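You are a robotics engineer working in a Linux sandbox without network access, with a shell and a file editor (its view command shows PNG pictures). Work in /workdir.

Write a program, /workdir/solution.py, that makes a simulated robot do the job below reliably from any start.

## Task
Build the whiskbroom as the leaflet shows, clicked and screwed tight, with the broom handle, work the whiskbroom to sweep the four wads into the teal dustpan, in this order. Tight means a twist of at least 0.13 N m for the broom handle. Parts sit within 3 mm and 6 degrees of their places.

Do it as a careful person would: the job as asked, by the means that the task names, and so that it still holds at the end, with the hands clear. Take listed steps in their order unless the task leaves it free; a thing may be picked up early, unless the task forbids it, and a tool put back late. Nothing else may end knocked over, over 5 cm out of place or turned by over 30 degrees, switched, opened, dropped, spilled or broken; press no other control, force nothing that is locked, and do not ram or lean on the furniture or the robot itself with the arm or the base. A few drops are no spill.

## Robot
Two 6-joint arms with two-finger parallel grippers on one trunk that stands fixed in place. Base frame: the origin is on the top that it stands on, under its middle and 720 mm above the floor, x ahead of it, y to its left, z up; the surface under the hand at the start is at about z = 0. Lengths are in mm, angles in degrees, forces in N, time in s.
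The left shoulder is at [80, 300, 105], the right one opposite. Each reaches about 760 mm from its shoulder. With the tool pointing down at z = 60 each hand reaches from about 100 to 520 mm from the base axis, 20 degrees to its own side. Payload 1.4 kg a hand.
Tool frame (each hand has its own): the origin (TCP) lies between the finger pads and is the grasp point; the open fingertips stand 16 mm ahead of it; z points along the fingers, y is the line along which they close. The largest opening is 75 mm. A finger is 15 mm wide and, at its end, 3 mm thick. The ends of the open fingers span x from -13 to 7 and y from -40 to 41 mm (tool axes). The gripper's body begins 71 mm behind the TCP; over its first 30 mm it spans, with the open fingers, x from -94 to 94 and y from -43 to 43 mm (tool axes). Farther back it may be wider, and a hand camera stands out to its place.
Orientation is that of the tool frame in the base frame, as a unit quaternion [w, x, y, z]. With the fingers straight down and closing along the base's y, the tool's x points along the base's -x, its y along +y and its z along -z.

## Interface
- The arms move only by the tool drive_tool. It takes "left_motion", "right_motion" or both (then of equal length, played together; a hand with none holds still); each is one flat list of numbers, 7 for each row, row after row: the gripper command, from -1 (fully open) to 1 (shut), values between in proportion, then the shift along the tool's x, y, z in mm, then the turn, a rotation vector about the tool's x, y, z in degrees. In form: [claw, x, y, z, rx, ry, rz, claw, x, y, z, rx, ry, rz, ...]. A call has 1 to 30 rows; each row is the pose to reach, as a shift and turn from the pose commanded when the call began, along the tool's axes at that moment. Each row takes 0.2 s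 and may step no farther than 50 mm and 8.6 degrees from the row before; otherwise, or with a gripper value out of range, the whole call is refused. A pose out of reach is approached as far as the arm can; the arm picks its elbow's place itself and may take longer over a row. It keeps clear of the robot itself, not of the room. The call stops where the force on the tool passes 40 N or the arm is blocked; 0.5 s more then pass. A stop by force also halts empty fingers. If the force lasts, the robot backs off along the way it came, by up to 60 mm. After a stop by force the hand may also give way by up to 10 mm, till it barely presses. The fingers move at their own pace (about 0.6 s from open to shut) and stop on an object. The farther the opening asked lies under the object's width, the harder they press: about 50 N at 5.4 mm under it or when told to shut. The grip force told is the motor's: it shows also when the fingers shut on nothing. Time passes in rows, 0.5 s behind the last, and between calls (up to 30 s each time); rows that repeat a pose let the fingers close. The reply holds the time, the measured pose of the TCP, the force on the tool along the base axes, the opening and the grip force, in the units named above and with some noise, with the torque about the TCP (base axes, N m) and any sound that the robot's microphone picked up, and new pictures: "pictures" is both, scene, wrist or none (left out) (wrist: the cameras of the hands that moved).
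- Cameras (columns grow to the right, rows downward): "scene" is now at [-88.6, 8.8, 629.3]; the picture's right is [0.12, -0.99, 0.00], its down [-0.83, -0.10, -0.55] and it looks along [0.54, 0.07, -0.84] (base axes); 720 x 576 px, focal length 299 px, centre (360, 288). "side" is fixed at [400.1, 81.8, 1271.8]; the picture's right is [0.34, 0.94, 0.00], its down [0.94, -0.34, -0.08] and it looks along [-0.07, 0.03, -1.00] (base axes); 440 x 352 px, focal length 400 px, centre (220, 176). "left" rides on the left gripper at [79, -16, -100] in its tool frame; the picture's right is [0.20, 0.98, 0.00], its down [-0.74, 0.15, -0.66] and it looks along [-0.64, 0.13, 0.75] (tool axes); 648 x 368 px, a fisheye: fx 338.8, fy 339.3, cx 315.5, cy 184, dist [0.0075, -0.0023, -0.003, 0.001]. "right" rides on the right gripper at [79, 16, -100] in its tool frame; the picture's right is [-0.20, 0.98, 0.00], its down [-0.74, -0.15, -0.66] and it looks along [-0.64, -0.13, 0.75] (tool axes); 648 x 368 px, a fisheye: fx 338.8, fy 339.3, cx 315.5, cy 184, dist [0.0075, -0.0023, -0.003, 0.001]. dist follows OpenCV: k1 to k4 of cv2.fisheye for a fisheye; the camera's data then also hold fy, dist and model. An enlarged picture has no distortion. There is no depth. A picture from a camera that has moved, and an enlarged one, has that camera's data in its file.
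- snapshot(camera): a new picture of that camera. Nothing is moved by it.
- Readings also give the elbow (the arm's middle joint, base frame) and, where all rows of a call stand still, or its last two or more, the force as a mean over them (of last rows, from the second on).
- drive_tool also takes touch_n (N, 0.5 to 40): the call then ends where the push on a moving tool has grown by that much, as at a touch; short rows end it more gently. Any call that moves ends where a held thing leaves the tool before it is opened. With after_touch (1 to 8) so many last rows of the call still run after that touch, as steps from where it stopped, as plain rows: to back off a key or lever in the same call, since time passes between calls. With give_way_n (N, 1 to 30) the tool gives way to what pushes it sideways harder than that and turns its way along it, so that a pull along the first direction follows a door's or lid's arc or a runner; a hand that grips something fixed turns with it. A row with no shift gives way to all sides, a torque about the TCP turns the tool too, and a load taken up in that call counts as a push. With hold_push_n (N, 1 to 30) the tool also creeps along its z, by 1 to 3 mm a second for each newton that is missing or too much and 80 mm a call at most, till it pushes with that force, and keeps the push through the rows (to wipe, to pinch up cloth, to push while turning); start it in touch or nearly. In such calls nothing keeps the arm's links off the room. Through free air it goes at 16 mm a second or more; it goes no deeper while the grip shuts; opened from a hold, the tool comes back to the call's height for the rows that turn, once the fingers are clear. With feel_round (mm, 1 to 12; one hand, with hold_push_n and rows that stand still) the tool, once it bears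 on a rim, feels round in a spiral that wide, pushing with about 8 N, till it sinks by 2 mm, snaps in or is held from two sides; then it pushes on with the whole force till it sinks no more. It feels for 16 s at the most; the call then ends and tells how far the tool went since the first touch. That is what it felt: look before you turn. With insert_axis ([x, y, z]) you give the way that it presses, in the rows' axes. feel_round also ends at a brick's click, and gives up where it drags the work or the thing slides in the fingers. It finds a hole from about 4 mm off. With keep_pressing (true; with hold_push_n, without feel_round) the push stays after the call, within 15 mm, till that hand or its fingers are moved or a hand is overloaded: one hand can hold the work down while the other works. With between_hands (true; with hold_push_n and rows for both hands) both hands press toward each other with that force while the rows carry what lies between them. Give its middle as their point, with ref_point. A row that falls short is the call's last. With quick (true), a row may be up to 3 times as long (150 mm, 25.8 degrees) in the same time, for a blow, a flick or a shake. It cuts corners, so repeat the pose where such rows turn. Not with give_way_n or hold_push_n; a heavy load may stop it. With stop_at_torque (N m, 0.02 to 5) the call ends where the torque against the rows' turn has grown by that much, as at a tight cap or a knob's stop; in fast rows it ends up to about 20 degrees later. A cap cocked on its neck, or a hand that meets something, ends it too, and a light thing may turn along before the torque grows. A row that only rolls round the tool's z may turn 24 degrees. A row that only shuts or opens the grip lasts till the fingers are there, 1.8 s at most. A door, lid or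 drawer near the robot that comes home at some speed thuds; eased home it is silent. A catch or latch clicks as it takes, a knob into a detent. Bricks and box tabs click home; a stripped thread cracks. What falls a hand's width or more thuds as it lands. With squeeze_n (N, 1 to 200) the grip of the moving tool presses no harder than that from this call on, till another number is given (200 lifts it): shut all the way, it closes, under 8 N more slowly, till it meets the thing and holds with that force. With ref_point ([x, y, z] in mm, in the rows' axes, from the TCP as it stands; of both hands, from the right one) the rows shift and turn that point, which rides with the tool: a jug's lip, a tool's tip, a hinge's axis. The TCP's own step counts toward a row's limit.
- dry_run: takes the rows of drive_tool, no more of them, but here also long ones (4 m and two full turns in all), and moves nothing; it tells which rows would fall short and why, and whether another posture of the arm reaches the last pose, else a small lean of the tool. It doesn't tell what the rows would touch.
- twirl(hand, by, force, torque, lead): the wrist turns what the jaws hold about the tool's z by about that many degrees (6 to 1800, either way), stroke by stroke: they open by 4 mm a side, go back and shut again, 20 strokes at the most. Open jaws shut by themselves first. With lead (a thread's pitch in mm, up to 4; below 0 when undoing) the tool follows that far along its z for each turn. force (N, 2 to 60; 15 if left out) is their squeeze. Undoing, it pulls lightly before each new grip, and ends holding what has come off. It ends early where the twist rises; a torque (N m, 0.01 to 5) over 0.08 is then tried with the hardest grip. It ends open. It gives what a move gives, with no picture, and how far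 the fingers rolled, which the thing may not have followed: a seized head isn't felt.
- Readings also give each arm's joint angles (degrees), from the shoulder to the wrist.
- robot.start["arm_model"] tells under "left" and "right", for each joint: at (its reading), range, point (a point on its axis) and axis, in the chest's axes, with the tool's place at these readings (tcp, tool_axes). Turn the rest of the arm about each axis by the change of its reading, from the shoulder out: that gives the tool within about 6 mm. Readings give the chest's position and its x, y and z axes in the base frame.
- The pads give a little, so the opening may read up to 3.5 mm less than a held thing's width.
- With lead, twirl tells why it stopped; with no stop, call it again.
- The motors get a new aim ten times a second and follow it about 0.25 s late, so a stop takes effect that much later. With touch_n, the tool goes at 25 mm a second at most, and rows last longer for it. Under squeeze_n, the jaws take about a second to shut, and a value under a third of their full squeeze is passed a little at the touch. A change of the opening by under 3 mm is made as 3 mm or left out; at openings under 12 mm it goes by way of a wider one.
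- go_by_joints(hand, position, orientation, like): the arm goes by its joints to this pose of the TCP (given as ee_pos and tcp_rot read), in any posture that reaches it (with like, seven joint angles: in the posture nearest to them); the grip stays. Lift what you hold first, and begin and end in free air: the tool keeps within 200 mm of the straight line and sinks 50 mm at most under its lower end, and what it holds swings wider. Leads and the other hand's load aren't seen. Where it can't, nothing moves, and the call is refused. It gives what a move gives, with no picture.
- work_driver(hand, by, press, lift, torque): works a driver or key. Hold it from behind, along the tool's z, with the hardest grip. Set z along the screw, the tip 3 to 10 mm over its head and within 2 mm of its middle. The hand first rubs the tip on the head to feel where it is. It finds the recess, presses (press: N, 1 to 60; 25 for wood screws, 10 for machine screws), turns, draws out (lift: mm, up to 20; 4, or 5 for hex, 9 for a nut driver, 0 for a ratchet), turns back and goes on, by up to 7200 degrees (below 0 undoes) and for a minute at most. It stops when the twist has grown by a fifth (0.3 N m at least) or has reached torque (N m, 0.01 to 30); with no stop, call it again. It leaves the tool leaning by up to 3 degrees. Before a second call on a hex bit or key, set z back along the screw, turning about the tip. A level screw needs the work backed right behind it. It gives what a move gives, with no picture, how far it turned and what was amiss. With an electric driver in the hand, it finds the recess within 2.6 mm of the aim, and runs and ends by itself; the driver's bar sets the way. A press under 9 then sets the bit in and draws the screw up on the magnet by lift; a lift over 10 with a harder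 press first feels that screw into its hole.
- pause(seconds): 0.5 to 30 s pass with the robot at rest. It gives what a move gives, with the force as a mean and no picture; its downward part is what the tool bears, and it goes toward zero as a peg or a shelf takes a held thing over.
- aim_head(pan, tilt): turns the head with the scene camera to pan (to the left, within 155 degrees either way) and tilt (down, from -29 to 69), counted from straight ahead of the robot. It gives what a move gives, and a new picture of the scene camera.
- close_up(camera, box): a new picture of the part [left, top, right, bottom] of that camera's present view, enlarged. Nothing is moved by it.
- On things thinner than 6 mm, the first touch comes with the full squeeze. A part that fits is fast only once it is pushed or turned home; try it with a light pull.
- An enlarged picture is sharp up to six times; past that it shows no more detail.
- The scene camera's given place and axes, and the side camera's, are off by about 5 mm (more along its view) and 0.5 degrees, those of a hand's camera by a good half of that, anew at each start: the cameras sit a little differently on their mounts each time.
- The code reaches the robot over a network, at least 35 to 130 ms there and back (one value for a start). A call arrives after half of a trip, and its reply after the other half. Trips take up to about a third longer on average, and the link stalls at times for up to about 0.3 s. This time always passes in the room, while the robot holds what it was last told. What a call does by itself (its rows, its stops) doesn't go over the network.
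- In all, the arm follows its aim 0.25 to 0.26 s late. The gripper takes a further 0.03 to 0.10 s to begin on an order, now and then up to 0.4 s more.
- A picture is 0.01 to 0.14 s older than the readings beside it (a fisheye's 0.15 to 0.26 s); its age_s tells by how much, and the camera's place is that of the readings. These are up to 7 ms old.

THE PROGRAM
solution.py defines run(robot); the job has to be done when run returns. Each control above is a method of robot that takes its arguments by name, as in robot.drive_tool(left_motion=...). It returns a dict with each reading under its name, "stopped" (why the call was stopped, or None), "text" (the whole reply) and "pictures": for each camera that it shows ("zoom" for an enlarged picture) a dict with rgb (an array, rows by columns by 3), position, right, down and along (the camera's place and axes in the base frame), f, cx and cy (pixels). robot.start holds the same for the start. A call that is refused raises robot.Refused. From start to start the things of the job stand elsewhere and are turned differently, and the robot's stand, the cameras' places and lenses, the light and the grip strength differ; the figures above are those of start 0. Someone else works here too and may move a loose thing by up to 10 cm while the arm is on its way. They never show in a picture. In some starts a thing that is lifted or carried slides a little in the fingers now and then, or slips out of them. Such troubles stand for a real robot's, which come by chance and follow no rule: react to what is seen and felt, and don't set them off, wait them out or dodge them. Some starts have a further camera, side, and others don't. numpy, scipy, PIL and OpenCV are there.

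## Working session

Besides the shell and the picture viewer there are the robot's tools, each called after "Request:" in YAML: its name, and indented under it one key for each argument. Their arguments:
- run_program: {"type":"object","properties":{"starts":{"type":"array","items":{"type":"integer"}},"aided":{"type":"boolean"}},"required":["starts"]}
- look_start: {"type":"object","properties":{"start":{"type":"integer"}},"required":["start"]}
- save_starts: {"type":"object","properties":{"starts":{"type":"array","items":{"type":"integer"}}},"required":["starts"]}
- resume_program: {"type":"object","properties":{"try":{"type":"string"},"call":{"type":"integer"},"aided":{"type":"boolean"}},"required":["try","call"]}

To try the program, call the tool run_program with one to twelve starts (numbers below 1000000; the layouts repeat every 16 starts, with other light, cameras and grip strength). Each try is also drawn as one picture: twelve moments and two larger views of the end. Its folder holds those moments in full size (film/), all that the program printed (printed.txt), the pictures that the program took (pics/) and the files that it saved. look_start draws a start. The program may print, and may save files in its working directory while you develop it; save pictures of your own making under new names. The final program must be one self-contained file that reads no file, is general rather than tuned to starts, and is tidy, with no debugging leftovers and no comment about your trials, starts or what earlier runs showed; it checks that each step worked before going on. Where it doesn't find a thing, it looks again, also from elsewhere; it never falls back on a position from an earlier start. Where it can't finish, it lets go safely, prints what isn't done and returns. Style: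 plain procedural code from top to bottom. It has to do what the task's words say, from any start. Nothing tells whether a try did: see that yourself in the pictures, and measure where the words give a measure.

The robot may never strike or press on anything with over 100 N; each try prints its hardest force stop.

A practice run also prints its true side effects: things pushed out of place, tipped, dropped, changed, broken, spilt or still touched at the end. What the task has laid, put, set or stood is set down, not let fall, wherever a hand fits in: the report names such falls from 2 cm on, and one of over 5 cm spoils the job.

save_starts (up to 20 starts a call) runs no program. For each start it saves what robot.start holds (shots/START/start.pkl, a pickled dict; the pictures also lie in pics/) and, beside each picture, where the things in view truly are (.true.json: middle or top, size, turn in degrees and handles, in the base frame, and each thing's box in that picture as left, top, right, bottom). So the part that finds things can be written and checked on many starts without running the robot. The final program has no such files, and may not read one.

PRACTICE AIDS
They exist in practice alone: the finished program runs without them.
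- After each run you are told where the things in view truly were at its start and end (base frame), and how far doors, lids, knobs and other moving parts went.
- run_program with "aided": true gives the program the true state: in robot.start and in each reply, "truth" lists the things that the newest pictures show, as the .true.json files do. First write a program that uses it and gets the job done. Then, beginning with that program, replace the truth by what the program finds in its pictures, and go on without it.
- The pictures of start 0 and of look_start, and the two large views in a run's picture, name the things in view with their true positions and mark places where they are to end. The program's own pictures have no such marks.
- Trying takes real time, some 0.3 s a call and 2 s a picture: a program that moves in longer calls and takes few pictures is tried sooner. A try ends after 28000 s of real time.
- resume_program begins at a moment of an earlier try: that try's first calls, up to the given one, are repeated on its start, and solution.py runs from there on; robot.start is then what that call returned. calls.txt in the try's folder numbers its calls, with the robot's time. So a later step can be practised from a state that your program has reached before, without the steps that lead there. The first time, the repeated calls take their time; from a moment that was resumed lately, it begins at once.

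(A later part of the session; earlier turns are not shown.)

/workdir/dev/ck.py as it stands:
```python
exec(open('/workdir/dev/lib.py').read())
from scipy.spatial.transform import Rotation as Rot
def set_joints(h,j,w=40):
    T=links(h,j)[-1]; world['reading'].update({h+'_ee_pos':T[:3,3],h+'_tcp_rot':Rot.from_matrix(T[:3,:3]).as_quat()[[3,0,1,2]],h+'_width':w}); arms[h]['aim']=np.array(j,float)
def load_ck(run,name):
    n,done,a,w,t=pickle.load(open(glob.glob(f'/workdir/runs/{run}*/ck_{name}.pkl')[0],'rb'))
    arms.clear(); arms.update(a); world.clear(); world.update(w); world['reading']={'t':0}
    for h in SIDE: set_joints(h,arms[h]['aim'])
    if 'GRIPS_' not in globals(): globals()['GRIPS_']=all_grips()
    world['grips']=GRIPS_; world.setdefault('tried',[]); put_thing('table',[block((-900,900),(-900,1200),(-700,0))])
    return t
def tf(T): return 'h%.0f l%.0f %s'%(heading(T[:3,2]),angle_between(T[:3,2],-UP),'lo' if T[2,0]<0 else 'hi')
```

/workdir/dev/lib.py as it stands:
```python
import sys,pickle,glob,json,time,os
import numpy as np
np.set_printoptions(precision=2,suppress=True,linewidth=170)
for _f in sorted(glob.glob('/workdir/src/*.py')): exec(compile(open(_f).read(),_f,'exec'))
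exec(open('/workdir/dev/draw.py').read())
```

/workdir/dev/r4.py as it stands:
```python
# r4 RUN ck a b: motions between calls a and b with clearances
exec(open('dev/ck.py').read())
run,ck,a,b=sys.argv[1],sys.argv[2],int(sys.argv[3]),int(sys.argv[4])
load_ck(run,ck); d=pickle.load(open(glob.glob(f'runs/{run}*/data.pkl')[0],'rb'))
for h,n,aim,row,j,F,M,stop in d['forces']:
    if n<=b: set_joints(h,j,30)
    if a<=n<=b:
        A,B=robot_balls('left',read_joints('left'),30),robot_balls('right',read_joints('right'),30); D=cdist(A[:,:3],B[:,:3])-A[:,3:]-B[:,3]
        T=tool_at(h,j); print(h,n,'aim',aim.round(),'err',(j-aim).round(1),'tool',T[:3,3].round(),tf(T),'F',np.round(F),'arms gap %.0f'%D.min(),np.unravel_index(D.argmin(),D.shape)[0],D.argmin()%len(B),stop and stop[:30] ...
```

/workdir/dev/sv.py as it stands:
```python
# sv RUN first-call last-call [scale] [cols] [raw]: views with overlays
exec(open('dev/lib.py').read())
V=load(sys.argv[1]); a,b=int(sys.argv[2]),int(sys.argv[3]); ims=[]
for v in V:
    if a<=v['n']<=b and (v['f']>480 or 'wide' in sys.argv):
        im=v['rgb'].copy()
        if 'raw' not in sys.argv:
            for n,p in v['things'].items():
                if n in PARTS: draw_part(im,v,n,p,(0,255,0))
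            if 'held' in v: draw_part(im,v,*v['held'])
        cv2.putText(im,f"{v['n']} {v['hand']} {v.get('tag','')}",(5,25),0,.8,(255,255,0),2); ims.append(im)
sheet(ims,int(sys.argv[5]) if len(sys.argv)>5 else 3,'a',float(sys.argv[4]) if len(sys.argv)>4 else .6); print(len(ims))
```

```bash
cd /workdir && python dev/sv.py 040_start197 407 422 0.5 4; python dev/r4.py 040_start197 shoulder 408 430 | cut -c1-170; awk -F'[][ ]' '$2>=500 && $2<=800' runs/040_start197/log.txt | grep -v "settle\|get_clear" | cut -c1-150
```

```text
6
right 409 aim [43. 19. 77. 39. 91.  1.] err [-0.  -0.5  0.5  0.5  0.3  0.3] tool [ -8.  -2. 195.] h40 l48 lo F [1. 1. 2.] arms gap 66 244 135 None
right 410 aim [44. 19. 77. 39. 91.  1.] err [ 0.2 -0.5  0.7  0.4  0.6  0.4] tool [-10.   1. 195.] h40 l48 lo F [2. 2. 4.] arms gap 62 244 135 None
right 411 aim [43. 19. 77. 40. 91.  1.] err [ 0.3 -0.3  0.2  0.4  0.7  0.4] tool [ -8.   2. 196.] h40 l48 lo F [0. 2. 2.] arms gap 62 244 135 None
right 412 aim [43. 19. 77. 40. 91.  1.] err [ 0.1 -0.1 -0.3  1.   0.3  0.3] tool [ -8.   0. 197.] h40 l48 lo F [2. 1. 2.] arms gap 64 244 135 None
right 415 aim [43. 20. 77. 40. 91.  1.] err [ 0.2 -0.4 -0.3 -0.2  0.4 -0.1] tool [ -5.   3. 193.] h41 l48 lo F [ 0. -0.  8.] arms gap 61 246 120 None
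right 416 aim [43. 21. 74. 41. 91.  1.] err [ 0.  -0.2  0.1 -0.4  0.3  0.4] tool [ -2.   5. 205.] h41 l49 lo F [-5. -4. -4.] arms gap 62 246 135 None
right 417 aim [43. 20. 75. 42. 91.  1.] err [-0.   0.3 -0.9  1.   0.2  0.3] tool [ -7.   1. 197.] h41 l47 lo F [1. 1. 2.] arms gap 63 246 120 None
right 418 aim [44. 20. 76. 41. 91.  1.] err [ 0.2  0.  -0.3  0.8  0.5  0.3] tool [-11.  -0. 194.] h40 l46 lo F [3. 2. 5.] arms gap 63 244 135 None
right 419 aim [43. 20. 76. 41. 91.  1.] err [ 0.1 -0.4  0.5  0.5  0.4  0.5] tool [-11.  -2. 194.] h40 l46 lo F [2. 3. 2.] arms gap 65 244 135 None
right 420 aim [43. 20. 75. 42. 91.  1.] err [ 0.1 -0.4  0.3  0.5  0.5  0.6] tool [ -9.  -1. 196.] h40 l47 lo F [2. 2. 2.] arms gap 64 244 135 None
right 423 aim [43. 18. 81. 36. 91.  1.] err [ 0.  -0.7  0.1 -0.5  0.7  0.1] tool [ -5.  -0. 194.] h40 l50 lo F [-1. -0.  7.] arms gap 65 246 120 None
right 424 aim [43. 18. 79. 37. 92.  1.] err [ 0.  -0.3  0.3 -0.7  0.2  0.3] tool [ -2.   2. 204.] h40 l51 lo F [-5. -4. -3.] arms gap 65 246 135 None
right 425 aim [43. 19. 79. 38. 91.  1.] err [ 0.3 -0.5  0.8  0.1  0.7  0.4] tool [-10.  -1. 194.] h40 l48 lo F [0. 2. 3.] arms gap 64 244 135 None
right 426 aim [43. 19. 78. 39. 91.  1.] err [-0.1 -0.4  0.5  0.4  0.1  0.2] tool [ -7.  -2. 196.] h40 l48 lo F [2. 2. 2.] arms gap 67 244 135 None
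right 427 aim [43. 19. 78. 39. 91.  1.] err [ 0.2 -0.3  0.1  0.6  0.6  0.4] tool [ -8.  -0. 196.] h40 l48 lo F [0. 2. 2.] arms gap 65 244 135 None
right 428 aim [43. 19. 78. 38. 91.  1.] err [-0.1 -0.1 -0.1  0.5  0.2  0.4] tool [ -7.  -1. 196.] h40 l48 lo F [1. 2. 2.] arms gap 66 246 120 None
[503 t=880 cpu=113] set_down right 
[503 t=880 cpu=113] put_aside right None
[504 t=885 cpu=113] plan_move right collar ('h50 l42 lo', np.int64(29), array([  0.,  -0., 155.]), np.True_)
[512 t=899 cpu=116] best_pose collar (array([-125.1,  -40.1,   11. ]), 'tilt', 0, 'yaw', -36, np.float64(0.86))
[512 t=899 cpu=116] plan_move right collar ('h54 l42 lo', np.int64(29), array([  0.,   0., 155.]), np.True_)
[519 t=913 cpu=116] take right collar [0.0, 26.0]
[528 t=928 cpu=119] check_hold [ 2.3  1.3 -0.9 -2.1  2.4 -0.1] at [  4.2   0.5 190.5] share 0.72 [0.36, 0.51]
[535 t=940 cpu=121] check_hold [-0.3 -0.1 -0.5 -1.3  1.8  0. ] at [ -0.6  -0.7 178. ] share 0.63 [0.4, 0.51]
[541 t=950 cpu=123] check_hold [-0.3 -0.1  0.1  0.2 -0.   0. ] at [ -0.8   1.7 180.7] share 0.63 [0.0, 0.4]
[544 t=954 cpu=124] check_hold [ 0.3 -0.4  0.1  0.1 -0.3 -0.1] at [ -0.5   0.7 178.4] share 0.63 [0.37, 0.47]
[552 t=968 cpu=126] check_hold [-0.   0.3  0.2  0.5 -0.7  0. ] at [ -1.3  -1.  177.9] share 0.67 [0.0, 0.56]
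[560 t=981 cpu=128] check_hold [-0.5 -0.5 -0.3 -0.9  1.2 -0. ] at [ -0.7  -2.5 177.9] share 0.61 [0.45, 0.59]
[566 t=992 cpu=130] check_hold [ 0.4  0.4 -0.  -0.  -0.1  0. ] at [  0.1  -1.5 179.1] share 0.61 [0.4, 0.51]
[574 t=1006 cpu=132] check_hold [-0.7 -0.2 -0.1 -0.4  0.4  0.1] at [ -1.2  -1.7 178.7] share 0.61 [0.35, 0.62]
[576 t=1010 cpu=132] PRINT the collar did not go on
[590 t=1029 cpu=134] check_hold [ 1.9  1.3  1.1  3.9 -4.7  0. ] at [  4.2   0.7 191.7] share 0.78 [0.3, 0.56]
[597 t=1040 cpu=134] check_hold [-0.2 -0.3  0.2  0.1 -0.8  0. ] at [ -0.6   1.6 179.9] share 0.77 [0.41, 0.5]
[601 t=1045 cpu=136] check_hold [-0.3 -0.3  0.1 -0.3  0.3  0. ] at [ -0.6  -0.8 178.4] share 0.70 [0.38, 0.42]
[607 t=1056 cpu=138] check_hold [-0.1  0.1  0.   0.2  0.1  0. ] at [ -0.5  -0.7 181. ] share 0.71 [0.48, 0.57]
[615 t=1069 cpu=138] check_hold [ 1.1  0.4 -0.5 -0.6 -0.2 -0. ] at [  0.1  -1.1 178.3] share 0.77 [0.44, 0.44]
[623 t=1081 cpu=140] check_hold [-0.5 -0.6  0.4 -0.1 -0.4 -0. ] at [ -0.1  -2.2 181.4] share 0.72 [0.38, 0.42]
[629 t=1092 cpu=142] check_hold [ 1.2  0.7 -0.4 -0.3 -0.2 -0. ] at [ -1.    0.1 178.7] share 0.72 [0.5, 0.5]
[636 t=1103 cpu=143] check_hold [ 0.5  0.3 -0.1  0.1 -0.4 -0. ] at [ -0.2  -0.5 178.7] share 0.71 [0.42, 0.46]
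[638 t=1108 cpu=144] PRINT the collar did not go on
[645 t=1121 cpu=144] check_hold [-3.1 -1.7  0.8  0.3  1.2  0. ] at [-129.   -44.    24.4] share 0.85 [-1.0]
[649 t=1127 cpu=144] set_down right 
[649 t=1127 cpu=144] put_aside right None
[650 t=1131 cpu=144] plan_move right collar ('h30 l45 lo', np.int64(29), array([  0.,   0., 155.]), np.True_)
[658 t=1145 cpu=147] best_pose collar (array([-126.1,  -40.1,   10.5]), 'tilt', 0, 'yaw', 26, np.float64(0.87))
[658 t=1145 cpu=147] plan_move right collar ('h26 l42 lo', np.int64(29), array([ -0.,   0., 155.]), np.True_)
[666 t=1161 cpu=148] take right collar [0.0, 27.3]
[675 t=1176 cpu=150] check_hold [ 1.   0.5  0.  -0.5  0.2 -0. ] at [  3.2  -0.5 190.6] share 0.72 [0.4, 0.57]
[682 t=1187 cpu=152] check_hold [ 1.6  1.  -0.9 -1.2  1.5 -0. ] at [  2.1   0.9 178.5] share 0.68 [0.41, 0.52]
[688 t=1197 cpu=152] check_hold [ 0.2 -0.1 -0.2 -0.5  0.5 -0. ] at [ -0.2   0.5 179. ] share 0.69 [0.48, 0.55]
[696 t=1210 cpu=152] check_hold [-0.5 -0.1  0.   0.   0.2  0. ] at [  0.    0.4 181.9] share 0.69 [0.36, 0.57]
[702 t=1219 cpu=153] check_hold [ 0.  -0.  -0.1 -0.3  0.6 -0. ] at [ -0.1  -2.1 179.6] share 0.69 [0.44, 0.52]
[708 t=1228 cpu=154] check_hold [-0.2  0.2 -0.3 -0.4  0.9  0. ] at [  0.2  -1.3 179.2] share 0.63 [0.43, 0.52]
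[716 t=1241 cpu=156] check_hold [ 0.3  0.3 -0.1 -0.1  0.4 -0. ] at [  0.4   0.6 179.3] share 0.64 [0.31, 0.51]
[722 t=1252 cpu=158] check_hold [-0.8 -0.1  0.  -0.1  0.2  0.1] at [ -2.8   1.4 180.2] share 0.61 [0.49, 0.5]
[722 t=1252 cpu=158] PRINT the collar did not go on
[734 t=1269 cpu=160] check_hold [ 1.6  1.3 -0.3  0.2 -0.2  0. ] at [ -2.2   1.7 184.7] share 0.57 [0.45, 0.66]
[741 t=1280 cpu=162] check_hold [-1.6 -2.1  1.7  2.9 -3.9 -0.1] at [ -1.1  -3.1 181.5] share 0.66 [0.46, 0.73]
[746 t=1289 cpu=163] check_hold [ 1.7  1.4 -0.5  0.2 -0.2  0. ] at [  1.7   0.2 178.7] share 0.64 [0.47, 0.67]
[752 t=1299 cpu=163] check_hold [-0.3 -0.2  0.1  0.  -0.1  0. ] at [ -1.8   0.3 179.8] share 0.69 [0.38, 0.68]
[758 t=1308 cpu=165] check_hold [ 0.5  0.3 -0.2  0.1 -0.3  0. ] at [  0.6   1.9 178.6] share 0.65 [0.46, 0.6]
[764 t=1318 cpu=167] check_hold [-0.4 -0.4  0.1 -0.2  0.2  0. ] at [ -0.2  -0.6 178.9] share 0.63 [0.49, 0.65]
[772 t=1332 cpu=168] check_hold [-0.  -0.2 -0.  -0.   0.1  0. ] at [ -0.2  -1.3 178.7] share 0.66 [0.42, 0.66]
[780 t=1345 cpu=170] check_hold [-0.3  0.   0.1  0.3 -0.1  0.1] at [  1.7  -0.2 180.9] share 0.65 [0.45, 0.55]
[780 t=1345 cpu=170] PRINT the collar did not go on
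[787 t=1359 cpu=170] check_hold [-1.6 -1.4  0.6 -0.3  0.2  0. ] at [-127.6  -43.6   25.1] share 0.84 [-1.0]
[791 t=1365 cpu=170] set_down right 
[791 t=1365 cpu=170] put_aside right None
[792 t=1369 cpu=171] plan_move right collar ('h80 l42 lo', np.int64(29), array([ -0.,  -0., 155.]), np.True_)
```

View /workdir/v/a.png

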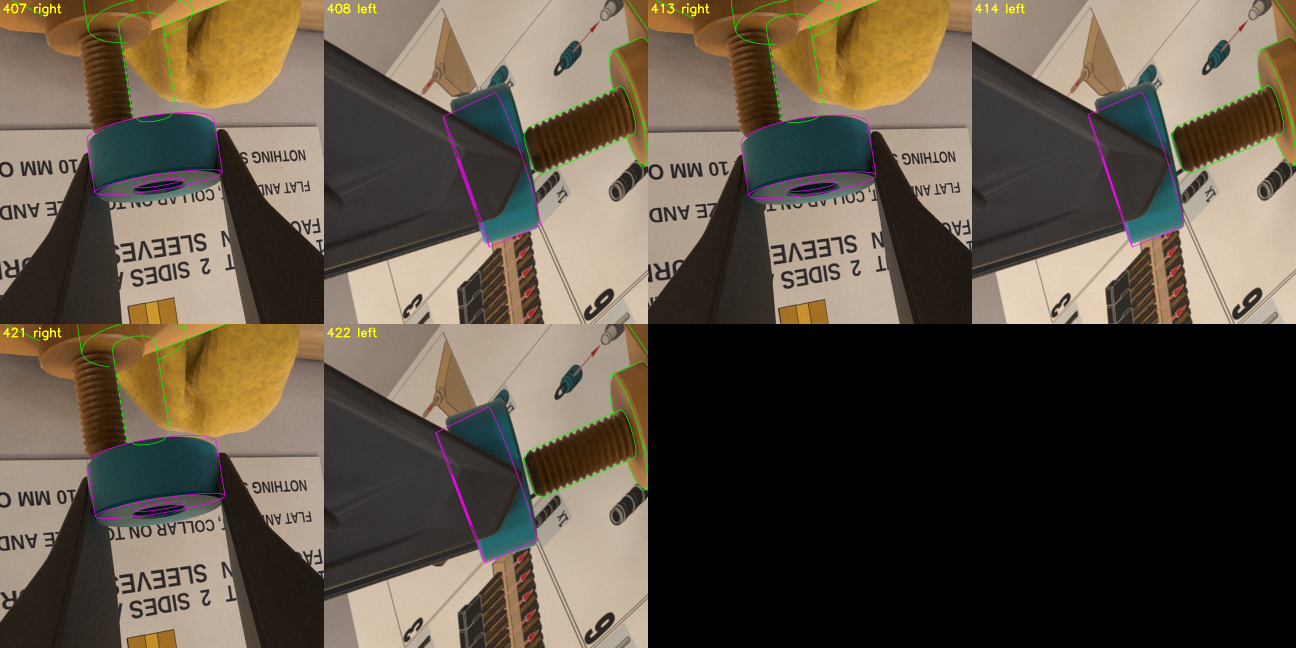

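```bash
cd /workdir && cat src/40_see.py
```

```text
# ---------------------------------------------------------------- pictures

# Spaces that the arms keep out of until they have been looked at.
UNSEEN = ("parts' space", "leaflet's space", "dustpan's space", "cloth's space", "edge's space", "work space")


def call(control, **arguments):
    """Use one of the robot's controls and keep its readings."""
    try:
        reply = getattr(world["robot"], control)(**arguments)
    except world["robot"].Refused as refusal:
        raise Trouble(f"the robot refused: {refusal}") from None
    if "left_ee_pos" in reply:
        world["reading"] = reply
    world["heard"] += str(reply.get("heard", ""))
    return reply


def hand_solids(hand):
    """The solids of an arm with its gripper and of what it holds, by name."""
    poses = true_links(hand, read_joints(hand))
    solids = {hand: placed_planes(gripper_shape(opening(hand)), tool_now(hand))
              + placed_planes([UPPER_ARM], poses[1]) + placed_planes([FOREARM], poses[2])}
    if "held" in arms[hand]:
        name, in_tool = arms[hand]["held"]
        solids[name] = placed_planes(PARTS[name]["shape"], tool_now(hand) @ in_tool)
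    return solids


def take_picture(hand, target=None, radius=0.0):
    """An enlarged picture by a hand's camera of a ball round the target, or a wide one."""
    arm = arms[hand]
    state = arm_state(hand)
    tool = tool_in_state(hand, state, arm["calibration"])
    camera = tool @ camera_mount(hand, arm["calibration"])
    window = [60, 0, 570, 200]
    if target is not None:
        focal, centre, (height, width) = arm["lens"]
        seen = carry(inverse(camera), target)
        off_axis = math.atan2(length(seen[:2]), seen[2])
        u, v = unit(seen[:2]) * off_axis * focal + centre
        half = np.clip(math.atan2(radius, length(seen)) * focal + max(0, 8 - v), 40, 300)
        u, v = np.clip(u, half, width - half), np.clip(v, 8, height - 8)
        tall = min(half, v, height - v)
        window = [int(round(x)) for x in (u - half, v - tall, u + half, v + tall)]
    shot = call("close_up", camera=hand, box=window)["pictures"]["zoom"]
    view = {"hand": hand, "state": state, "camera": camera, "opening": opening(hand), "rgb": shot["rgb"],
            "f": shot["f"], "centre": np.array([shot["cx"], shot["cy"]]),
            "size": np.array(shot["rgb"].shape[1::-1])}
    view["log"] = np.log(cv2.GaussianBlur(shot["rgb"].astype(np.float32), (0, 0), 0.8) + 20)
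    view["hands"] = {**hand_solids("left"), **hand_solids("right")}
    return view


def project(view, points, camera=None):
    seen = carry(inverse(view["camera"] if camera is None else camera), points)
    return seen[..., :2] / np.maximum(seen[..., 2:], 1e-3) * view["f"] + view["centre"]


def rays_through(view, pixels):
    return unit(np.c_[(pixels - view["centre"]) / view["f"], np.ones(len(pixels))] @ view["camera"][:3, :3].T)


def in_picture(view, pixels, border=0):
    return ((pixels > border) & (pixels < view["size"] - border)).all(-1)


def sample(image, pixels):
    """The image's values at pixels given in an array of any shape."""
    flat = pixels.reshape(-1, 2) - 0.5
    grid = np.zeros((len(flat) // 1000 + 1, 1000, 2), np.float32)
    grid.reshape(-1, 2)[:len(flat)] = flat
    values = cv2.remap(image, grid[..., 0], grid[..., 1], cv2.INTER_LINEAR, borderMode=cv2.BORDER_REPLICATE)
    return values.reshape((-1,) + image.shape[2:])[:len(flat)].reshape(pixels.shape[:-1] + image.shape[2:])


def own_gripper(view):
    """The solids of the gripper that carries the view's camera."""
    mount = camera_mount(view["hand"], arms[view["hand"]]["calibration"])
    return placed_planes(gripper_shape(view["opening"]), view["camera"] @ inverse(mount))


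def tones(view):
    """The logarithms of red over green, green over blue and brightness, all against the grey mat."""
    if "tones" not in view:
        smooth = np.log(cv2.GaussianBlur(view["rgb"].astype(np.float32), (0, 0), 1.0) + 4) - arms[view["hand"]]["grey"]
        view["tones"] = (smooth @ np.array([[1, 0, 1 / 3], [-1, 1, 1 / 3], [0, -1, 1 / 3]])).astype(np.float32)
    return view["tones"]


def edge_profiles(view, lines, screens, reach, thin, bristly):
    """How strong an edge, or a thin bright line, is up to reach pixels to both sides of lines in space.

    Bristles are striped, so the lines that are marked as bristly go by the brown on their left.
    Gives the points on the lines that can be seen, their pixels, the directions across the
    lines, the steps along these directions and the strength at each step.
    """
    eye = view["camera"][:3, 3]
    spans = lines[:, 1] - lines[:, 0]
    in_pixels = (np.linalg.norm(np.cross(spans, unit(lines.mean(1) - eye)), axis=1) * view["f"]
                 / np.linalg.norm(lines.mean(1) - eye, axis=1))
    counts = np.clip(in_pixels / 14, 1, 80).astype(int)
    which = np.repeat(np.arange(len(lines)), counts)
    part = np.concatenate([(np.arange(n) + 0.5) / n for n in counts])
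    points = lines[which, 0] + spans[which] * part[:, None]
    pixels = project(view, points)
    keep = in_picture(view, pixels, 8) & (in_pixels[which] > 1.5)
    keep[keep] = ~hidden(screens, eye, points[keep])
    which, points, pixels = which[keep], points[keep], pixels[keep]
    along = unit(project(view, points + 0.5 * unit(spans[which])) - pixels)
    across = along[:, ::-1] * (1, -1)
    wide = 1 + int(thin and view["f"] > 600) + int(thin and view["f"] > 1200)
    steps = np.arange(-reach - 3 * wide, reach + 3.01 * wide, 0.5)
    strip = along * np.minimum(7, 0.35 * in_pixels[which])[:, None]
    spots = (pixels[:, None, None] + across[:, None, None] * steps[:, None, None]
             + strip[:, None, None] * np.linspace(-1, 1, 9)[:, None])
    profile = sample(view["log"], spots).mean(2)
    middle = np.arange(6 * wide, len(steps) - 6 * wide)
    if thin:
        grey = profile.mean(2)
        strength = grey[:, middle] - np.maximum(grey[:, middle - 5 * wide], grey[:, middle + 5 * wide])
    else:
        strength = np.linalg.norm(profile[:, middle + 2] - profile[:, middle - 2], axis=2)
    if np.any(bristly):
        some = bristly[which]
        brown = sample(tones(view), spots[some])[..., :2].sum(3).clip(0.1, 0.85).mean(2)
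        strength[some] = (0.25 * strength[some] + brown[:, middle + 2] - brown[:, middle - 2]).clip(0)
    return points, pixels, across, steps[middle], strength


def find_edges(view, lines, screens, reach, thin=False, together=False, bristly=False):
    """Find the edges that belong to lines in space; together, they must agree on one shift in the picture.

    Gives for each find the point on its line, the pixel found and the direction of the
    search, and the number of places that were tried.
    """
    points, pixels, across, steps, strength = edge_profiles(view, lines, screens, reach, thin, bristly)
    rows = np.arange(len(points))
    favour = 1 - 0.4 * (steps / reach) ** 2
    if together and len(points):
        blur = max(1.0, reach / 12)
        votes = cv2.GaussianBlur(cv2.dilate(np.minimum(strength, 0.2), np.ones((1, int(2 * blur) | 1))), (0, 1), 2 * blur)
        shifts = np.mgrid[-1:1:41j, -1:1:41j].reshape(2, -1).T * reach
        shifts = shifts[np.linalg.norm(shifts, axis=1) < reach - 0.5]
        totals = votes[rows, ((shifts @ across.T + reach) * 2).astype(int)].sum(1)
        moved = across @ shifts[(totals * (1 - 0.15 * (shifts ** 2).sum(1) / reach ** 2)).argmax()]
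        favour = 1 - 0.6 * ((steps - moved[:, None]) / (3 * blur)) ** 2
    best = np.clip((strength * favour).argmax(1), 1, len(steps) - 2)
    before, peak, after = (strength[rows, best + i] for i in (-1, 0, 1))
    found = steps[best] + 0.5 * np.clip(0.5 * (before - after) / np.minimum(before - 2 * peak + after, -1e-9), -1, 1)
    good = (peak >= before) & (peak >= after) & ((0.012 < peak) & (peak < 0.15) if thin else peak > 0.06)
    return points[good], (pixels + across * found[:, None])[good], across[good], len(points)


def robust_fit(misfit, size, scale, prior):
    """Gauss-Newton from zero with Cauchy weights: the solution, its misfit and its information."""
    x = np.zeros(size)
    for _ in range(4):
        error, held = misfit(x), prior(x)
        slopes = np.array([(misfit(x + d) - error) / 0.01 for d in np.eye(size) * 0.01]).T
        stiff = np.array([(prior(x + d) - held) / 0.01 for d in np.eye(size) * 0.01]).T
        weighted = slopes.T / (1 + (error / scale) ** 2)
        information = weighted @ slopes
        x = x - np.linalg.solve(information + stiff.T @ stiff, weighted @ error + stiff.T @ held)
    return x, misfit(x), information


# ---------------------------------------------------------------- finding the kit

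def warmth(view):
    """How much redder than blue each pixel is than the grey gripper, and whether it is free of the gripper."""
    smooth = cv2.GaussianBlur(view["rgb"].astype(np.float32), (0, 0), 1.5) + 4
    warm = np.log(smooth[..., 0] / smooth[..., 2])
    pixels = np.mgrid[4:view["size"][0]:8, 4:view["size"][1]:8].T.astype(float)
    eye = view["camera"][:3, 3]
    covered = hidden(own_gripper(view), eye, eye + 400 * rays_through(view, pixels.reshape(-1, 2)))
    free = cv2.resize((~covered).reshape(pixels.shape[:2]).astype(np.float32), tuple(view["size"]))
    return np.dstack([warm - np.median(warm[free < 0.1]), free])


def colour_costs(view, changes):
    """How badly the colours of the kit and the table fit the picture if its camera is nudged in these ways."""
    bodies = ([(MAT, 0.0), (box(190, 400, -10, 0, x=-110), 0.65), (BAR[0], 1.1)]
              + [(body, 0.7) for body in POSTS + HOLDER_BLOCKS]
              + [(box(6, 10, HOLDER_TOP, 84, x, y), 0.9) for x, y in HOLDERS]
              + [(box(9, 12, 84, 106, x, y), 0.0) for x, y in HOLDERS])
    if "warmth" not in view:
        view["warmth"] = warmth(view)
    eye, axes = view["camera"][:3, 3], view["camera"][:3, :3]
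    rays = rays_through(view, np.mgrid[-60:view["size"][0] + 60:6, -60:view["size"][1] + 60:6].T.reshape(-1, 2))
    depth, which = np.full(len(rays), 800.0), np.full(len(rays), -1)
    for i, (body, _) in enumerate(bodies):
        enter, leave = ray_span(body["planes"], eye, rays)
        nearer = (enter < leave) & (enter > 0) & (enter < depth)
        depth[nearer], which[nearer] = enter[nearer], i
    keep = np.random.default_rng(0).random(len(rays)) < np.select([which > 1, which >= 0], [0.4, 0.1], 0)
    points, expected = (rays * depth[:, None])[keep], np.array([colour for _, colour in bodies])[which[keep]]
    costs = []
    for batch in np.array_split(changes, len(changes) // 200 + 1):
        seen = (points - batch[:, None, :3]) @ np.array([turn(change[3:])[:3, :3] @ axes for change in batch])
        pixels = seen[..., :2] / np.maximum(seen[..., 2:], 1) * view["f"] + view["centre"]
        values = sample(view["warmth"], pixels)
        weight = values[..., 1] * in_picture(view, pixels)
        costs.append(((weight * np.minimum(np.abs(values[..., 0] - expected), 0.4)).sum(1) + 12) / (weight.sum(1) + 40))
    return np.concatenate(costs)


def rough_fix(view, doubt):
    """Bring the view's camera near its true pose by colours; doubt is the covariance of its error."""
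    chance = np.random.default_rng(0)
    for count in (3000, 1000, 600, 400, 400, 400):
        changes = chance.multivariate_normal(np.zeros(6), doubt, count)
        best = changes[np.argsort(colour_costs(view, changes))[:24]]
        view["camera"] = nudged(view["camera"], best[:8].mean(0))
        doubt = 1.3 * np.cov(best.T) + 0.05 * doubt


def fine_fix(view, reaches, doubt):
    """Fit the view's camera pose to the lines of the mat and the bar.

    doubt is how far the pose may be off beforehand. Gives the share of the expected
    lines that were found, and the information that the picture holds about the pose.
    """
    expected = view["camera"]
    stiffness = 1 / np.repeat(doubt, 3)
    bar_shows = "bar" in world["built"] and "shoulder" not in world["built"]
    edges = np.vstack([MAT_LINES, BAR_LINES]) if bar_shows else MAT_LINES
    for reach in reaches:
        screens = all_solids(UNSEEN) + own_gripper(view)
        finds = [find_edges(view, GRID_LINES, screens, reach, thin=True), find_edges(view, edges, screens, reach)]
        points, pixels, across = (np.vstack([find[i] for find in finds]) for i in range(3))
        if len(points) < 20:
            view["camera"] = expected
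            return 0.0, None
        camera = view["camera"]
        change, error, information = robust_fit(
            lambda x: ((project(view, points, nudged(camera, x)) - pixels) * across).sum(1), 6, reach / 4,
            lambda x: stiffness * change_between(expected, nudged(camera, x)))
        view["camera"] = nudged(camera, change)
    return (np.abs(error) < reach / 3).sum() / (finds[0][3] + finds[1][3]), information


def fix_on_kit(view):
    """Calibrate the view's arm further by this picture; tells whether the kit was found in it."""
    hand = view["hand"]
    known = len(arms[hand]["fixes"])
    expected, doubt = expected_camera(hand, view["state"])
    view["camera"] = expected
    if max(np.diag(doubt) / np.repeat([2.5, 0.5], 3) ** 2) > 1:
        rough_fix(view, 1.5 * doubt)
    share, information = fine_fix(view, (12, 9, 6, 4, 3, 2) if known < 4 else (8, 5, 3, 2), (8, 2))
    if not known and share > 0.3:
        squares = np.array([(x, y, 0, 0, 0, 0) for x in (-50, 0, 50) for y in (-100, -50, 0, 50, 100)])
        view["camera"] = nudged(view["camera"], squares[colour_costs(view, squares).argmin()])
        share, information = fine_fix(view, (6, 4, 3, 2), (8, 2))
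    view["share"] = share
    if share > 0.5:
        spread = np.linalg.inv(information + 1e-4 * np.eye(6)) + np.diag(np.repeat([0.35, 0.08], 3) ** 2)
        surprise = change_between(expected, view["camera"])
        if surprise @ np.linalg.solve(doubt + spread, surprise) < 70:
            arms[hand]["fixes"].append((view["state"], view["camera"], np.linalg.cholesky(np.linalg.inv(spread)).T))
            recalibrate(hand)
            return True
    view["camera"] = expected
    return False
```

```bash
cd /workdir && cat src/45_parts.py; cat dev/lib.py dev/ck.py
```

```text
# ---------------------------------------------------------------- finding parts

# Bounds on the three tones of each colour.
COLOURS = {"teal": ((-3, -0.35, -2.5), (-0.28, 0.12, 1)),
           "orange": ((0.25, 0.49, -1.3), (0.52, 1.0, 0.8)),
           "brown": ((0.24, 0.48, -1.8), (0.6, 1.1, 0.25)),
           "black": ((-0.25, -0.25, -4), (0.3, 0.32, -0.62)),
           "slate": ((-0.14, -0.14, -1.8), (0.16, 0.18, -0.18)),
           "white": ((-0.08, -0.09, 0.12), (0.15, 0.16, 2)),
           "amber": ((0.37, 0.5, -1.3), (0.72, 1.1, 0.9)),
           "red": ((0.66, -0.2, -1.6), (1.6, 0.32, 0.9)),
           "purple": ((0.1, -1.0, -1.6), (0.6, -0.28, 0.9)),
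           "green": ((-1.1, 0.24, -1.6), (-0.3, 0.9, 0.9)),
           "wood": ((0.1, 0.2, -2.5), (0.6, 1.1, 1.2))}
WARM = {"orange", "brown", "amber"}
GROUND = ("table", "mat", "room", "wall", "leaflet")


def learn_grey(hand, views):
    """Note how the mat looks to the hand's camera."""
    points = np.mgrid[-200:20:10, -120:120:10, MAT_TOP:MAT_TOP + 1].reshape(3, -1).T
    samples = [np.zeros((0, 3))]
    for view in views:
        pixels = project(view, points)
        seen = in_picture(view, pixels) & ~hidden(all_solids(UNSEEN) + own_gripper(view), view["camera"][:3, 3], points)
        samples.append(sample(view["rgb"], pixels[seen]))
    arms[hand]["grey"] = np.log(np.median(np.vstack(samples), 0) + 4)


def likeness(view, colour, points):
    """From -1 to 1, how much the picture has this colour where it shows the points; 0 outside it."""
    pixels = project(view, points)
    low, high = COLOURS[colour]
    seen = sample(tones(view), pixels)
    return np.clip((np.minimum(seen - low, high - seen) / (0.05, 0.07, 0.2)).min(-1), -1, 1) * in_picture(view, pixels)


def screens_in(view, but):
    """The solids of all things and of both hands, by name."""
    solids = {name: thing["planes"] for name, thing in world["things"].items() if name not in UNSEEN}
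    return {name: planes for name, planes in {**solids, **view["hands"]}.items() if name not in but}


def evidence(view, name, colour, points):
    """How much the picture speaks for a part at the points, given that known things may be in the way."""
    values = likeness(view, colour, points)
    eye = view["camera"][:3, 3]
    beyond = eye + unit(points - eye) * (np.linalg.norm(points - eye, axis=1)[:, None] + 400)
    for other, planes in screens_in(view, GROUND + (name,)).items():
        alike = (WARM if colour in WARM else {colour}) & set(
            PARTS[other]["colours"] if other in PARTS else ["black", "slate"] * (other in SIDE))
        doubtful = np.flatnonzero(values != 0 if alike else values < 0)
        values[doubtful[hidden(planes, eye, beyond[doubtful])]] = 0
    return values


def ground_level(points):
    """The height of the table, the mat or a holder under points."""
    flat = np.asarray(points)[..., :2]
    tops = [(body["corners"].min(0), body["corners"].max(0)) for body in [MAT] + HOLDER_BLOCKS]
    return np.max([high[2] * ((flat > low[:2]) & (flat < high[:2])).all(-1) for low, high in tops], 0)


def middle_of(name, pose):
    return carry(pose, PARTS[name]["centre"])


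def likely_places(name, views, centre, radius):
    """A few places on the table or the mat round a centre where the pictures agree on the part's colour."""
    part = PARTS[name]
    grid = np.moveaxis(np.mgrid[-radius:radius:6, -radius:radius:6], 0, -1) + np.asarray(centre[:2], float)
    flat = grid.reshape(-1, 2)
    votes = np.zeros(len(flat))
    for height in {round(carry(rest, part["centre"])[2] / 8) * 8 for rest in part["rests"]}:
        points = np.c_[flat, ground_level(flat) + height]
        some = np.flatnonzero(sum(likeness(view, part["colours"][0], points) > 0 for view in views) >= min(2, len(views)))
        some = some[gaps(all_solids(UNSEEN + (name, "table", "mat")), points[some]) > 0]
        votes[some] = np.maximum(votes[some], sum(evidence(view, name, part["colours"][0], points[some]) for view in views))
    votes = cv2.GaussianBlur(votes.reshape(grid.shape[:2]), (0, 0), part["radius"] / 20).ravel()
    places = []
    least = max(0.2, votes.max() / 4)
    while len(places) < 4 and votes.max() > least:
        places.append(flat[votes.argmax()])
        votes[np.linalg.norm(flat - places[-1], axis=1) < max(20, part["radius"] / 2)] = 0
    return places


def patches(name, views, centre):
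    """Small pictures of the evidence for a part round a place, all to the same scale."""
    part = PARTS[name]
    out = []
    for view in views:
        eye = view["camera"][:3, 3]
        far = length(centre - eye)
        patch = {"camera": frame(eye, centre - eye, view["camera"][:3, 0]), "centre": np.array([40.0, 40.0]),
                 "f": 40 * far / (1.3 * part["radius"] + 10)}
        points = eye + far * rays_through(patch, np.mgrid[0:80, 0:80].T.reshape(-1, 2))
        maps = {colour: evidence(view, name, colour, points).reshape(80, 80) for colour in set(part["colours"])}
        patch["maps"] = np.array([np.zeros((80, 80))] + [maps[colour] for colour in part["colours"]])
        if max(values.max() for values in maps.values()) > 0:
            out.append(patch)
    return out


def silhouette(name, patch, pose):
    """Which of the part's solids, counted from 1, each pixel of a patch shows."""
    labels = np.zeros((80, 80), np.uint8)
    for i, body in enumerate(PARTS[name]["shape"]):
        corners = np.clip(project(patch, carry(pose, body["corners"])), -999, 999) * 16
        cv2.fillConvexPoly(labels, cv2.convexHull(corners.astype(np.int32)), i + 1, shift=4)
    return labels


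def colour_score(name, small, pose):
    return sum(np.take_along_axis(patch["maps"], silhouette(name, patch, pose)[None], 0).sum() for patch in small)


def colour_match(name, views, pose):
    """From 0 to 1, how well the part's outline at a pose matches the blots of its colour."""
    match, either = 0.0, 30.0
    for patch in patches(name, views, middle_of(name, pose)):
        labels = silhouette(name, patch, pose)
        inside = np.take_along_axis(patch["maps"], labels[None], 0)
        around = patch["maps"].max(0)[(cv2.dilate(labels, np.ones((9, 9))) > 0) & (labels == 0)]
        match, either = match + inside.clip(0).sum(), either + np.abs(inside).sum() + around.sum()
    return match / either


def climb(name, small, pose, axes):
    """Shift and turn a pose along some of the six axes for as long as the colours fit better."""
    part = PARTS[name]
    best = colour_score(name, small, pose)
    for step in (0.24, 0.12, 0.06, 0.03, 0.015):
        better = True
        while better:
            better = False
            for change in np.vstack([np.eye(6)[axes], -np.eye(6)[axes]]) * np.repeat([part["radius"], 80], 3) * step:
                trial = nudged(pose @ shift(part["centre"]), change) @ shift(-part["centre"])
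                score = colour_score(name, small, trial)
                if score > best + 0.5:
                    pose, best, better = trial, score, True
    return best, pose


def ring_lines(eye):
    """The inner and the outer outline of the cap's ring as seen from an eye in the cap's frame."""
    core = carry(RING, circle(6, 0))
    across = 1.75 * unit(np.cross(np.roll(core, 1, 0) - np.roll(core, -1, 0), eye - core))
    return np.vstack([outline(core + across), outline(core - across)])


def visible_lines(name, pose, eye):
    """The outline and the sharp edges that a part at a pose turns toward the eye, and which of them bound bristles."""
    eye = carry(inverse(pose), eye)
    lines, bristly = [PARTS[name]["lines"]], [False]
    for body, colour in zip(PARTS[name]["shape"], PARTS[name]["colours"]):
        edges = body["edges"]
        facing = ((eye - edges[:, :1]) * body["faces"]).sum(2) > 0
        sharp = (body["faces"][:, 0] * body["faces"][:, 1]).sum(1) < 0.65
        if colour == "brown":
            edges = edges[(facing[:, 0] != facing[:, 1]) & (np.abs(edges[:, 0, 2] - edges[:, 1, 2]) > 20)]
            leftward = np.cross(eye - edges[:, 0], edges[:, 1] - edges[:, 0])
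            inside_left = (leftward * (body["corners"].mean(0) - edges[:, 0])).sum(1) > 0
            lines.append(np.where(inside_left[:, None, None], edges, edges[:, ::-1]))
        else:
            lines.append(ring_lines(eye) if "ring" in body else edges[(facing[:, 0] != facing[:, 1]) | (facing[:, 0] & sharp)])
        bristly.append(colour == "brown")
    return carry(pose, np.vstack(lines)), np.repeat(bristly, [len(some) for some in lines])


def fit_edges(views, poses, about, doubt, reach, close=0.5):
    """Move parts, given as poses by name, together until their edges lie on those in the pictures.

    doubt is how far they may be off along and round the axes of the pose about, and reach
    how far to search. Gives the motion and the share of the expected edges that were found that close.
    """
    def motion(change):
        return about @ nudged(np.eye(4), change) @ inverse(about)

    change = np.zeros(6)
    scales = [view["f"] / length(about[:3, 3] - view["camera"][:3, 3]) for view in views]
    for span in (reach, reach / 2, 2.4 * close, 1.4 * close):
        moved = {name: motion(change) @ pose for name, pose in poses.items()}
        own = [placed_planes([body], pose)[0] for name, pose in moved.items() for body in PARTS[name]["shape"] if "ring" not in body]
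        finds = []
        for view, scale in zip(views, scales):
            lines, bristly = map(np.concatenate, zip(*(visible_lines(*part, view["camera"][:3, 3]) for part in moved.items())))
            screens = own + sum(screens_in(view, poses).values(), [])
            finds.append(find_edges(view, lines, screens, max(2.0, span * scale), together=span > 2.4 * close, bristly=bristly))
        count = sum(len(find[0]) for find in finds)
        if count < 8:
            return np.eye(4), 0.0
        back, noise = inverse(motion(change)), 0.3 * math.sqrt(1 + count / 20)

        def misfit(x):
            return np.concatenate([((project(view, carry(motion(change + x) @ back, points)) - pixels) * across).sum(1)
                                   / scale / noise for view, scale, (points, pixels, across, _) in zip(views, scales, finds)])

        step, error, _ = robust_fit(misfit, 6, span / 2.5 / noise, lambda x: (change + x) / doubt)
        change = change + step
    return motion(change), (np.abs(error) * noise < close).sum() / sum(find[3] for find in finds)


def refit(name, views, pose):
    """Fit a resting part to its edges; one that stands nearly upright is taken to stand straight."""
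    centre, radius = PARTS[name]["centre"], PARTS[name]["radius"]
    close = max(0.5, radius / 110)
    motion, share = fit_edges(views, {name: pose}, shift(carry(pose, centre)), np.array([9, 9, 4, 6, 6, 12.0]), 6 * close, close)
    pose = motion @ pose
    if angle_between(pose[:3, 2], UP) < max(80 / radius, 2.5):
        pose = frame(carry(pose, centre), UP, pose[:3, 0]) @ shift(-centre)
        pose[2, 3] *= name != "dustpan"
        doubt = np.array([3, 3, 0.1 if name == "dustpan" else 2, 0.1, 0.1, 8])
        motion, share = fit_edges(views, {name: pose}, shift(carry(pose, centre)), doubt, 3 * close, close)
        pose = motion @ pose
    return pose, share


def height_over_ground(name, pose):
    corners = carry(pose, np.vstack([body["corners"] for body in PARTS[name]["shape"]]))
    return (corners[:, 2] - ground_level(corners)).min()


def best_pose(name, views, place, guesses=()):
    """The pose of a part that rests near a place, however it is turned, and how well that fits from 0 to 1."""
    part = PARTS[name]
    foot = np.r_[place[:2], ground_level(place)]
    small = patches(name, views, carry(guesses[0] if guesses else shift(foot) @ part["rests"][-1], part["centre"]))
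    starts = [*guesses]
    for rest in part["rests"]:
        seeds = [shift(foot) @ turn_z(yaw) @ rest for yaw in range(0, 360, 20)]
        seeds.sort(key=lambda seed: -colour_score(name, small, seed))
        trials = sorted((climb(name, small, seed, [0, 1, 5]) for seed in seeds[:4]), key=lambda trial: -trial[0])
        starts += [start for _, pose in trials[:2] for start in (pose, climb(name, small, pose, list(range(6)))[1])]
    most = max([1] + [colour_score(name, small, start) for start in starts])

    def judged(start):
        pose, share = refit(name, views, start)
        floating = np.clip((abs(height_over_ground(name, pose)) - 2) / 25, 0, 0.4)
        if any(length(middle_of(name, pose) - middle_of(name, guess)) < 3 for guess in guesses):
            floating = 0
        return share - floating + colour_score(name, small, pose) / most, share - floating, pose

    results = sorted(map(judged, starts), key=lambda result: -result[0])
    if name == "cap":
        results += [judged(pose @ turn_z(spin)) for _, _, pose in results[:2] for spin in range(0, 180, 15)]
    _, share, pose = max(results, key=lambda result: result[0])
    sunk = -height_over_ground(name, pose)
    return shift(0, 0, sunk * (0 < sunk < 4)) @ pose, (share + colour_match(name, views, pose)) / 2


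def find_parts(names, views, centre, radius):
    """Note where the pictures show these parts; of parts with one colour, the best fits are taken first."""
    for name in names:
        world["things"].pop(name, None)
    for colour in COLOURS:
        results = []
        for name in [name for name in names if PARTS[name]["colours"][0] == colour]:
            tried = []
            for place in likely_places(name, views, centre, radius):
                if all(length(place - other) > PARTS[name]["radius"] for other in tried):
                    pose, fit = best_pose(name, views, place)
                    results.append((fit, name, pose))
                    tried += [middle_of(name, pose)[:2]] * int(fit > 0.6)
        taken = {}
        for fit, name, pose in sorted(results, key=lambda result: -result[0]):
            if fit > 0.45 and name not in taken and all(length(middle_of(name, pose) - other) > 15 for other in taken.values()):
                taken[name] = middle_of(name, pose)
                put_part(name, pose)


def find_leaflet(views):
    """Find the leaflet, which leans back behind the jig, by its white margin against the table."""
    along = np.arange(-200, 201, 25)
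    paper = [(0.72 * z, y, z) for z in (3, 15) for y in along] + [(0.72 * z, y, z) for z in (20, 35, 50) for y in (-205, 205)]
    beside = [(x, y, 0) for x in (-3, -18) for y in along] + [(0.72 * z, y, z) for z in (20, 35, 50) for y in (-216, 216)]
    signs = np.repeat([1, -1], [len(paper), len(beside)])
    chance = np.random.default_rng(0)
    mean, spread = np.array([100, -200, 0.0]), np.array([35, 50, 4.0])
    for count in (3000, 500, 300, 300):
        trials = mean + spread * chance.normal(size=(count, 3))
        points = np.array([carry(shift(x, y, 0) @ turn_z(yaw), paper + beside) for x, y, yaw in trials])
        scores = sum(likeness(view, "white", points).clip(0) @ signs for view in views)
        best = trials[np.argsort(-scores)[:12]]
        mean, spread = best.mean(0), 1.5 * best.std(0) + (0.5, 2, 0.2)
    if scores.max() > 40:
        put_thing("leaflet", LEAFLET, shift(*mean[:2], 0) @ turn_z(mean[2]))
        world["things"].pop("leaflet's space", None)


def find_wall(views):
    """Move the wall on the right out to a little short of where the pictures show the table top to end."""
    ys = np.arange(-400, -640, -4)
    points = carry(pose_of("room"), [(x, y, 0) for y in ys for x in range(250, 451, 20)])
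    wood = sum(evidence(view, "wall", "wood", points) for view in views).reshape(len(ys), -1).sum(1)
    put_thing("wall", WALL, pose_of("room") @ shift(0, min(NEAREST_WALL, ys[np.cumsum(wood).argmax()] + 28), 0))


import sys,pickle,glob,json,time,os
import numpy as np
np.set_printoptions(precision=2,suppress=True,linewidth=170)
for _f in sorted(glob.glob('/workdir/src/*.py')): exec(compile(open(_f).read(),_f,'exec'))
exec(open('/workdir/dev/draw.py').read())
exec(open('/workdir/dev/lib.py').read())
from scipy.spatial.transform import Rotation as Rot
def set_joints(h,j,w=40):
    T=links(h,j)[-1]; world['reading'].update({h+'_ee_pos':T[:3,3],h+'_tcp_rot':Rot.from_matrix(T[:3,:3]).as_quat()[[3,0,1,2]],h+'_width':w}); arms[h]['aim']=np.array(j,float)
def load_ck(run,name):
    n,done,a,w,t=pickle.load(open(glob.glob(f'/workdir/runs/{run}*/ck_{name}.pkl')[0],'rb'))
    arms.clear(); arms.update(a); world.clear(); world.update(w); world['reading']={'t':0}
    for h in SIDE: set_joints(h,arms[h]['aim'])
    if 'GRIPS_' not in globals(): globals()['GRIPS_']=all_grips()
    world['grips']=GRIPS_; world.setdefault('tried',[]); put_thing('table',[block((-900,900),(-900,1200),(-700,0))])
    return t
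def tf(T): return 'h%.0f l%.0f %s'%(heading(T[:3,2]),angle_between(T[:3,2],-UP),'lo' if T[2,0]<0 else 'hi')
```

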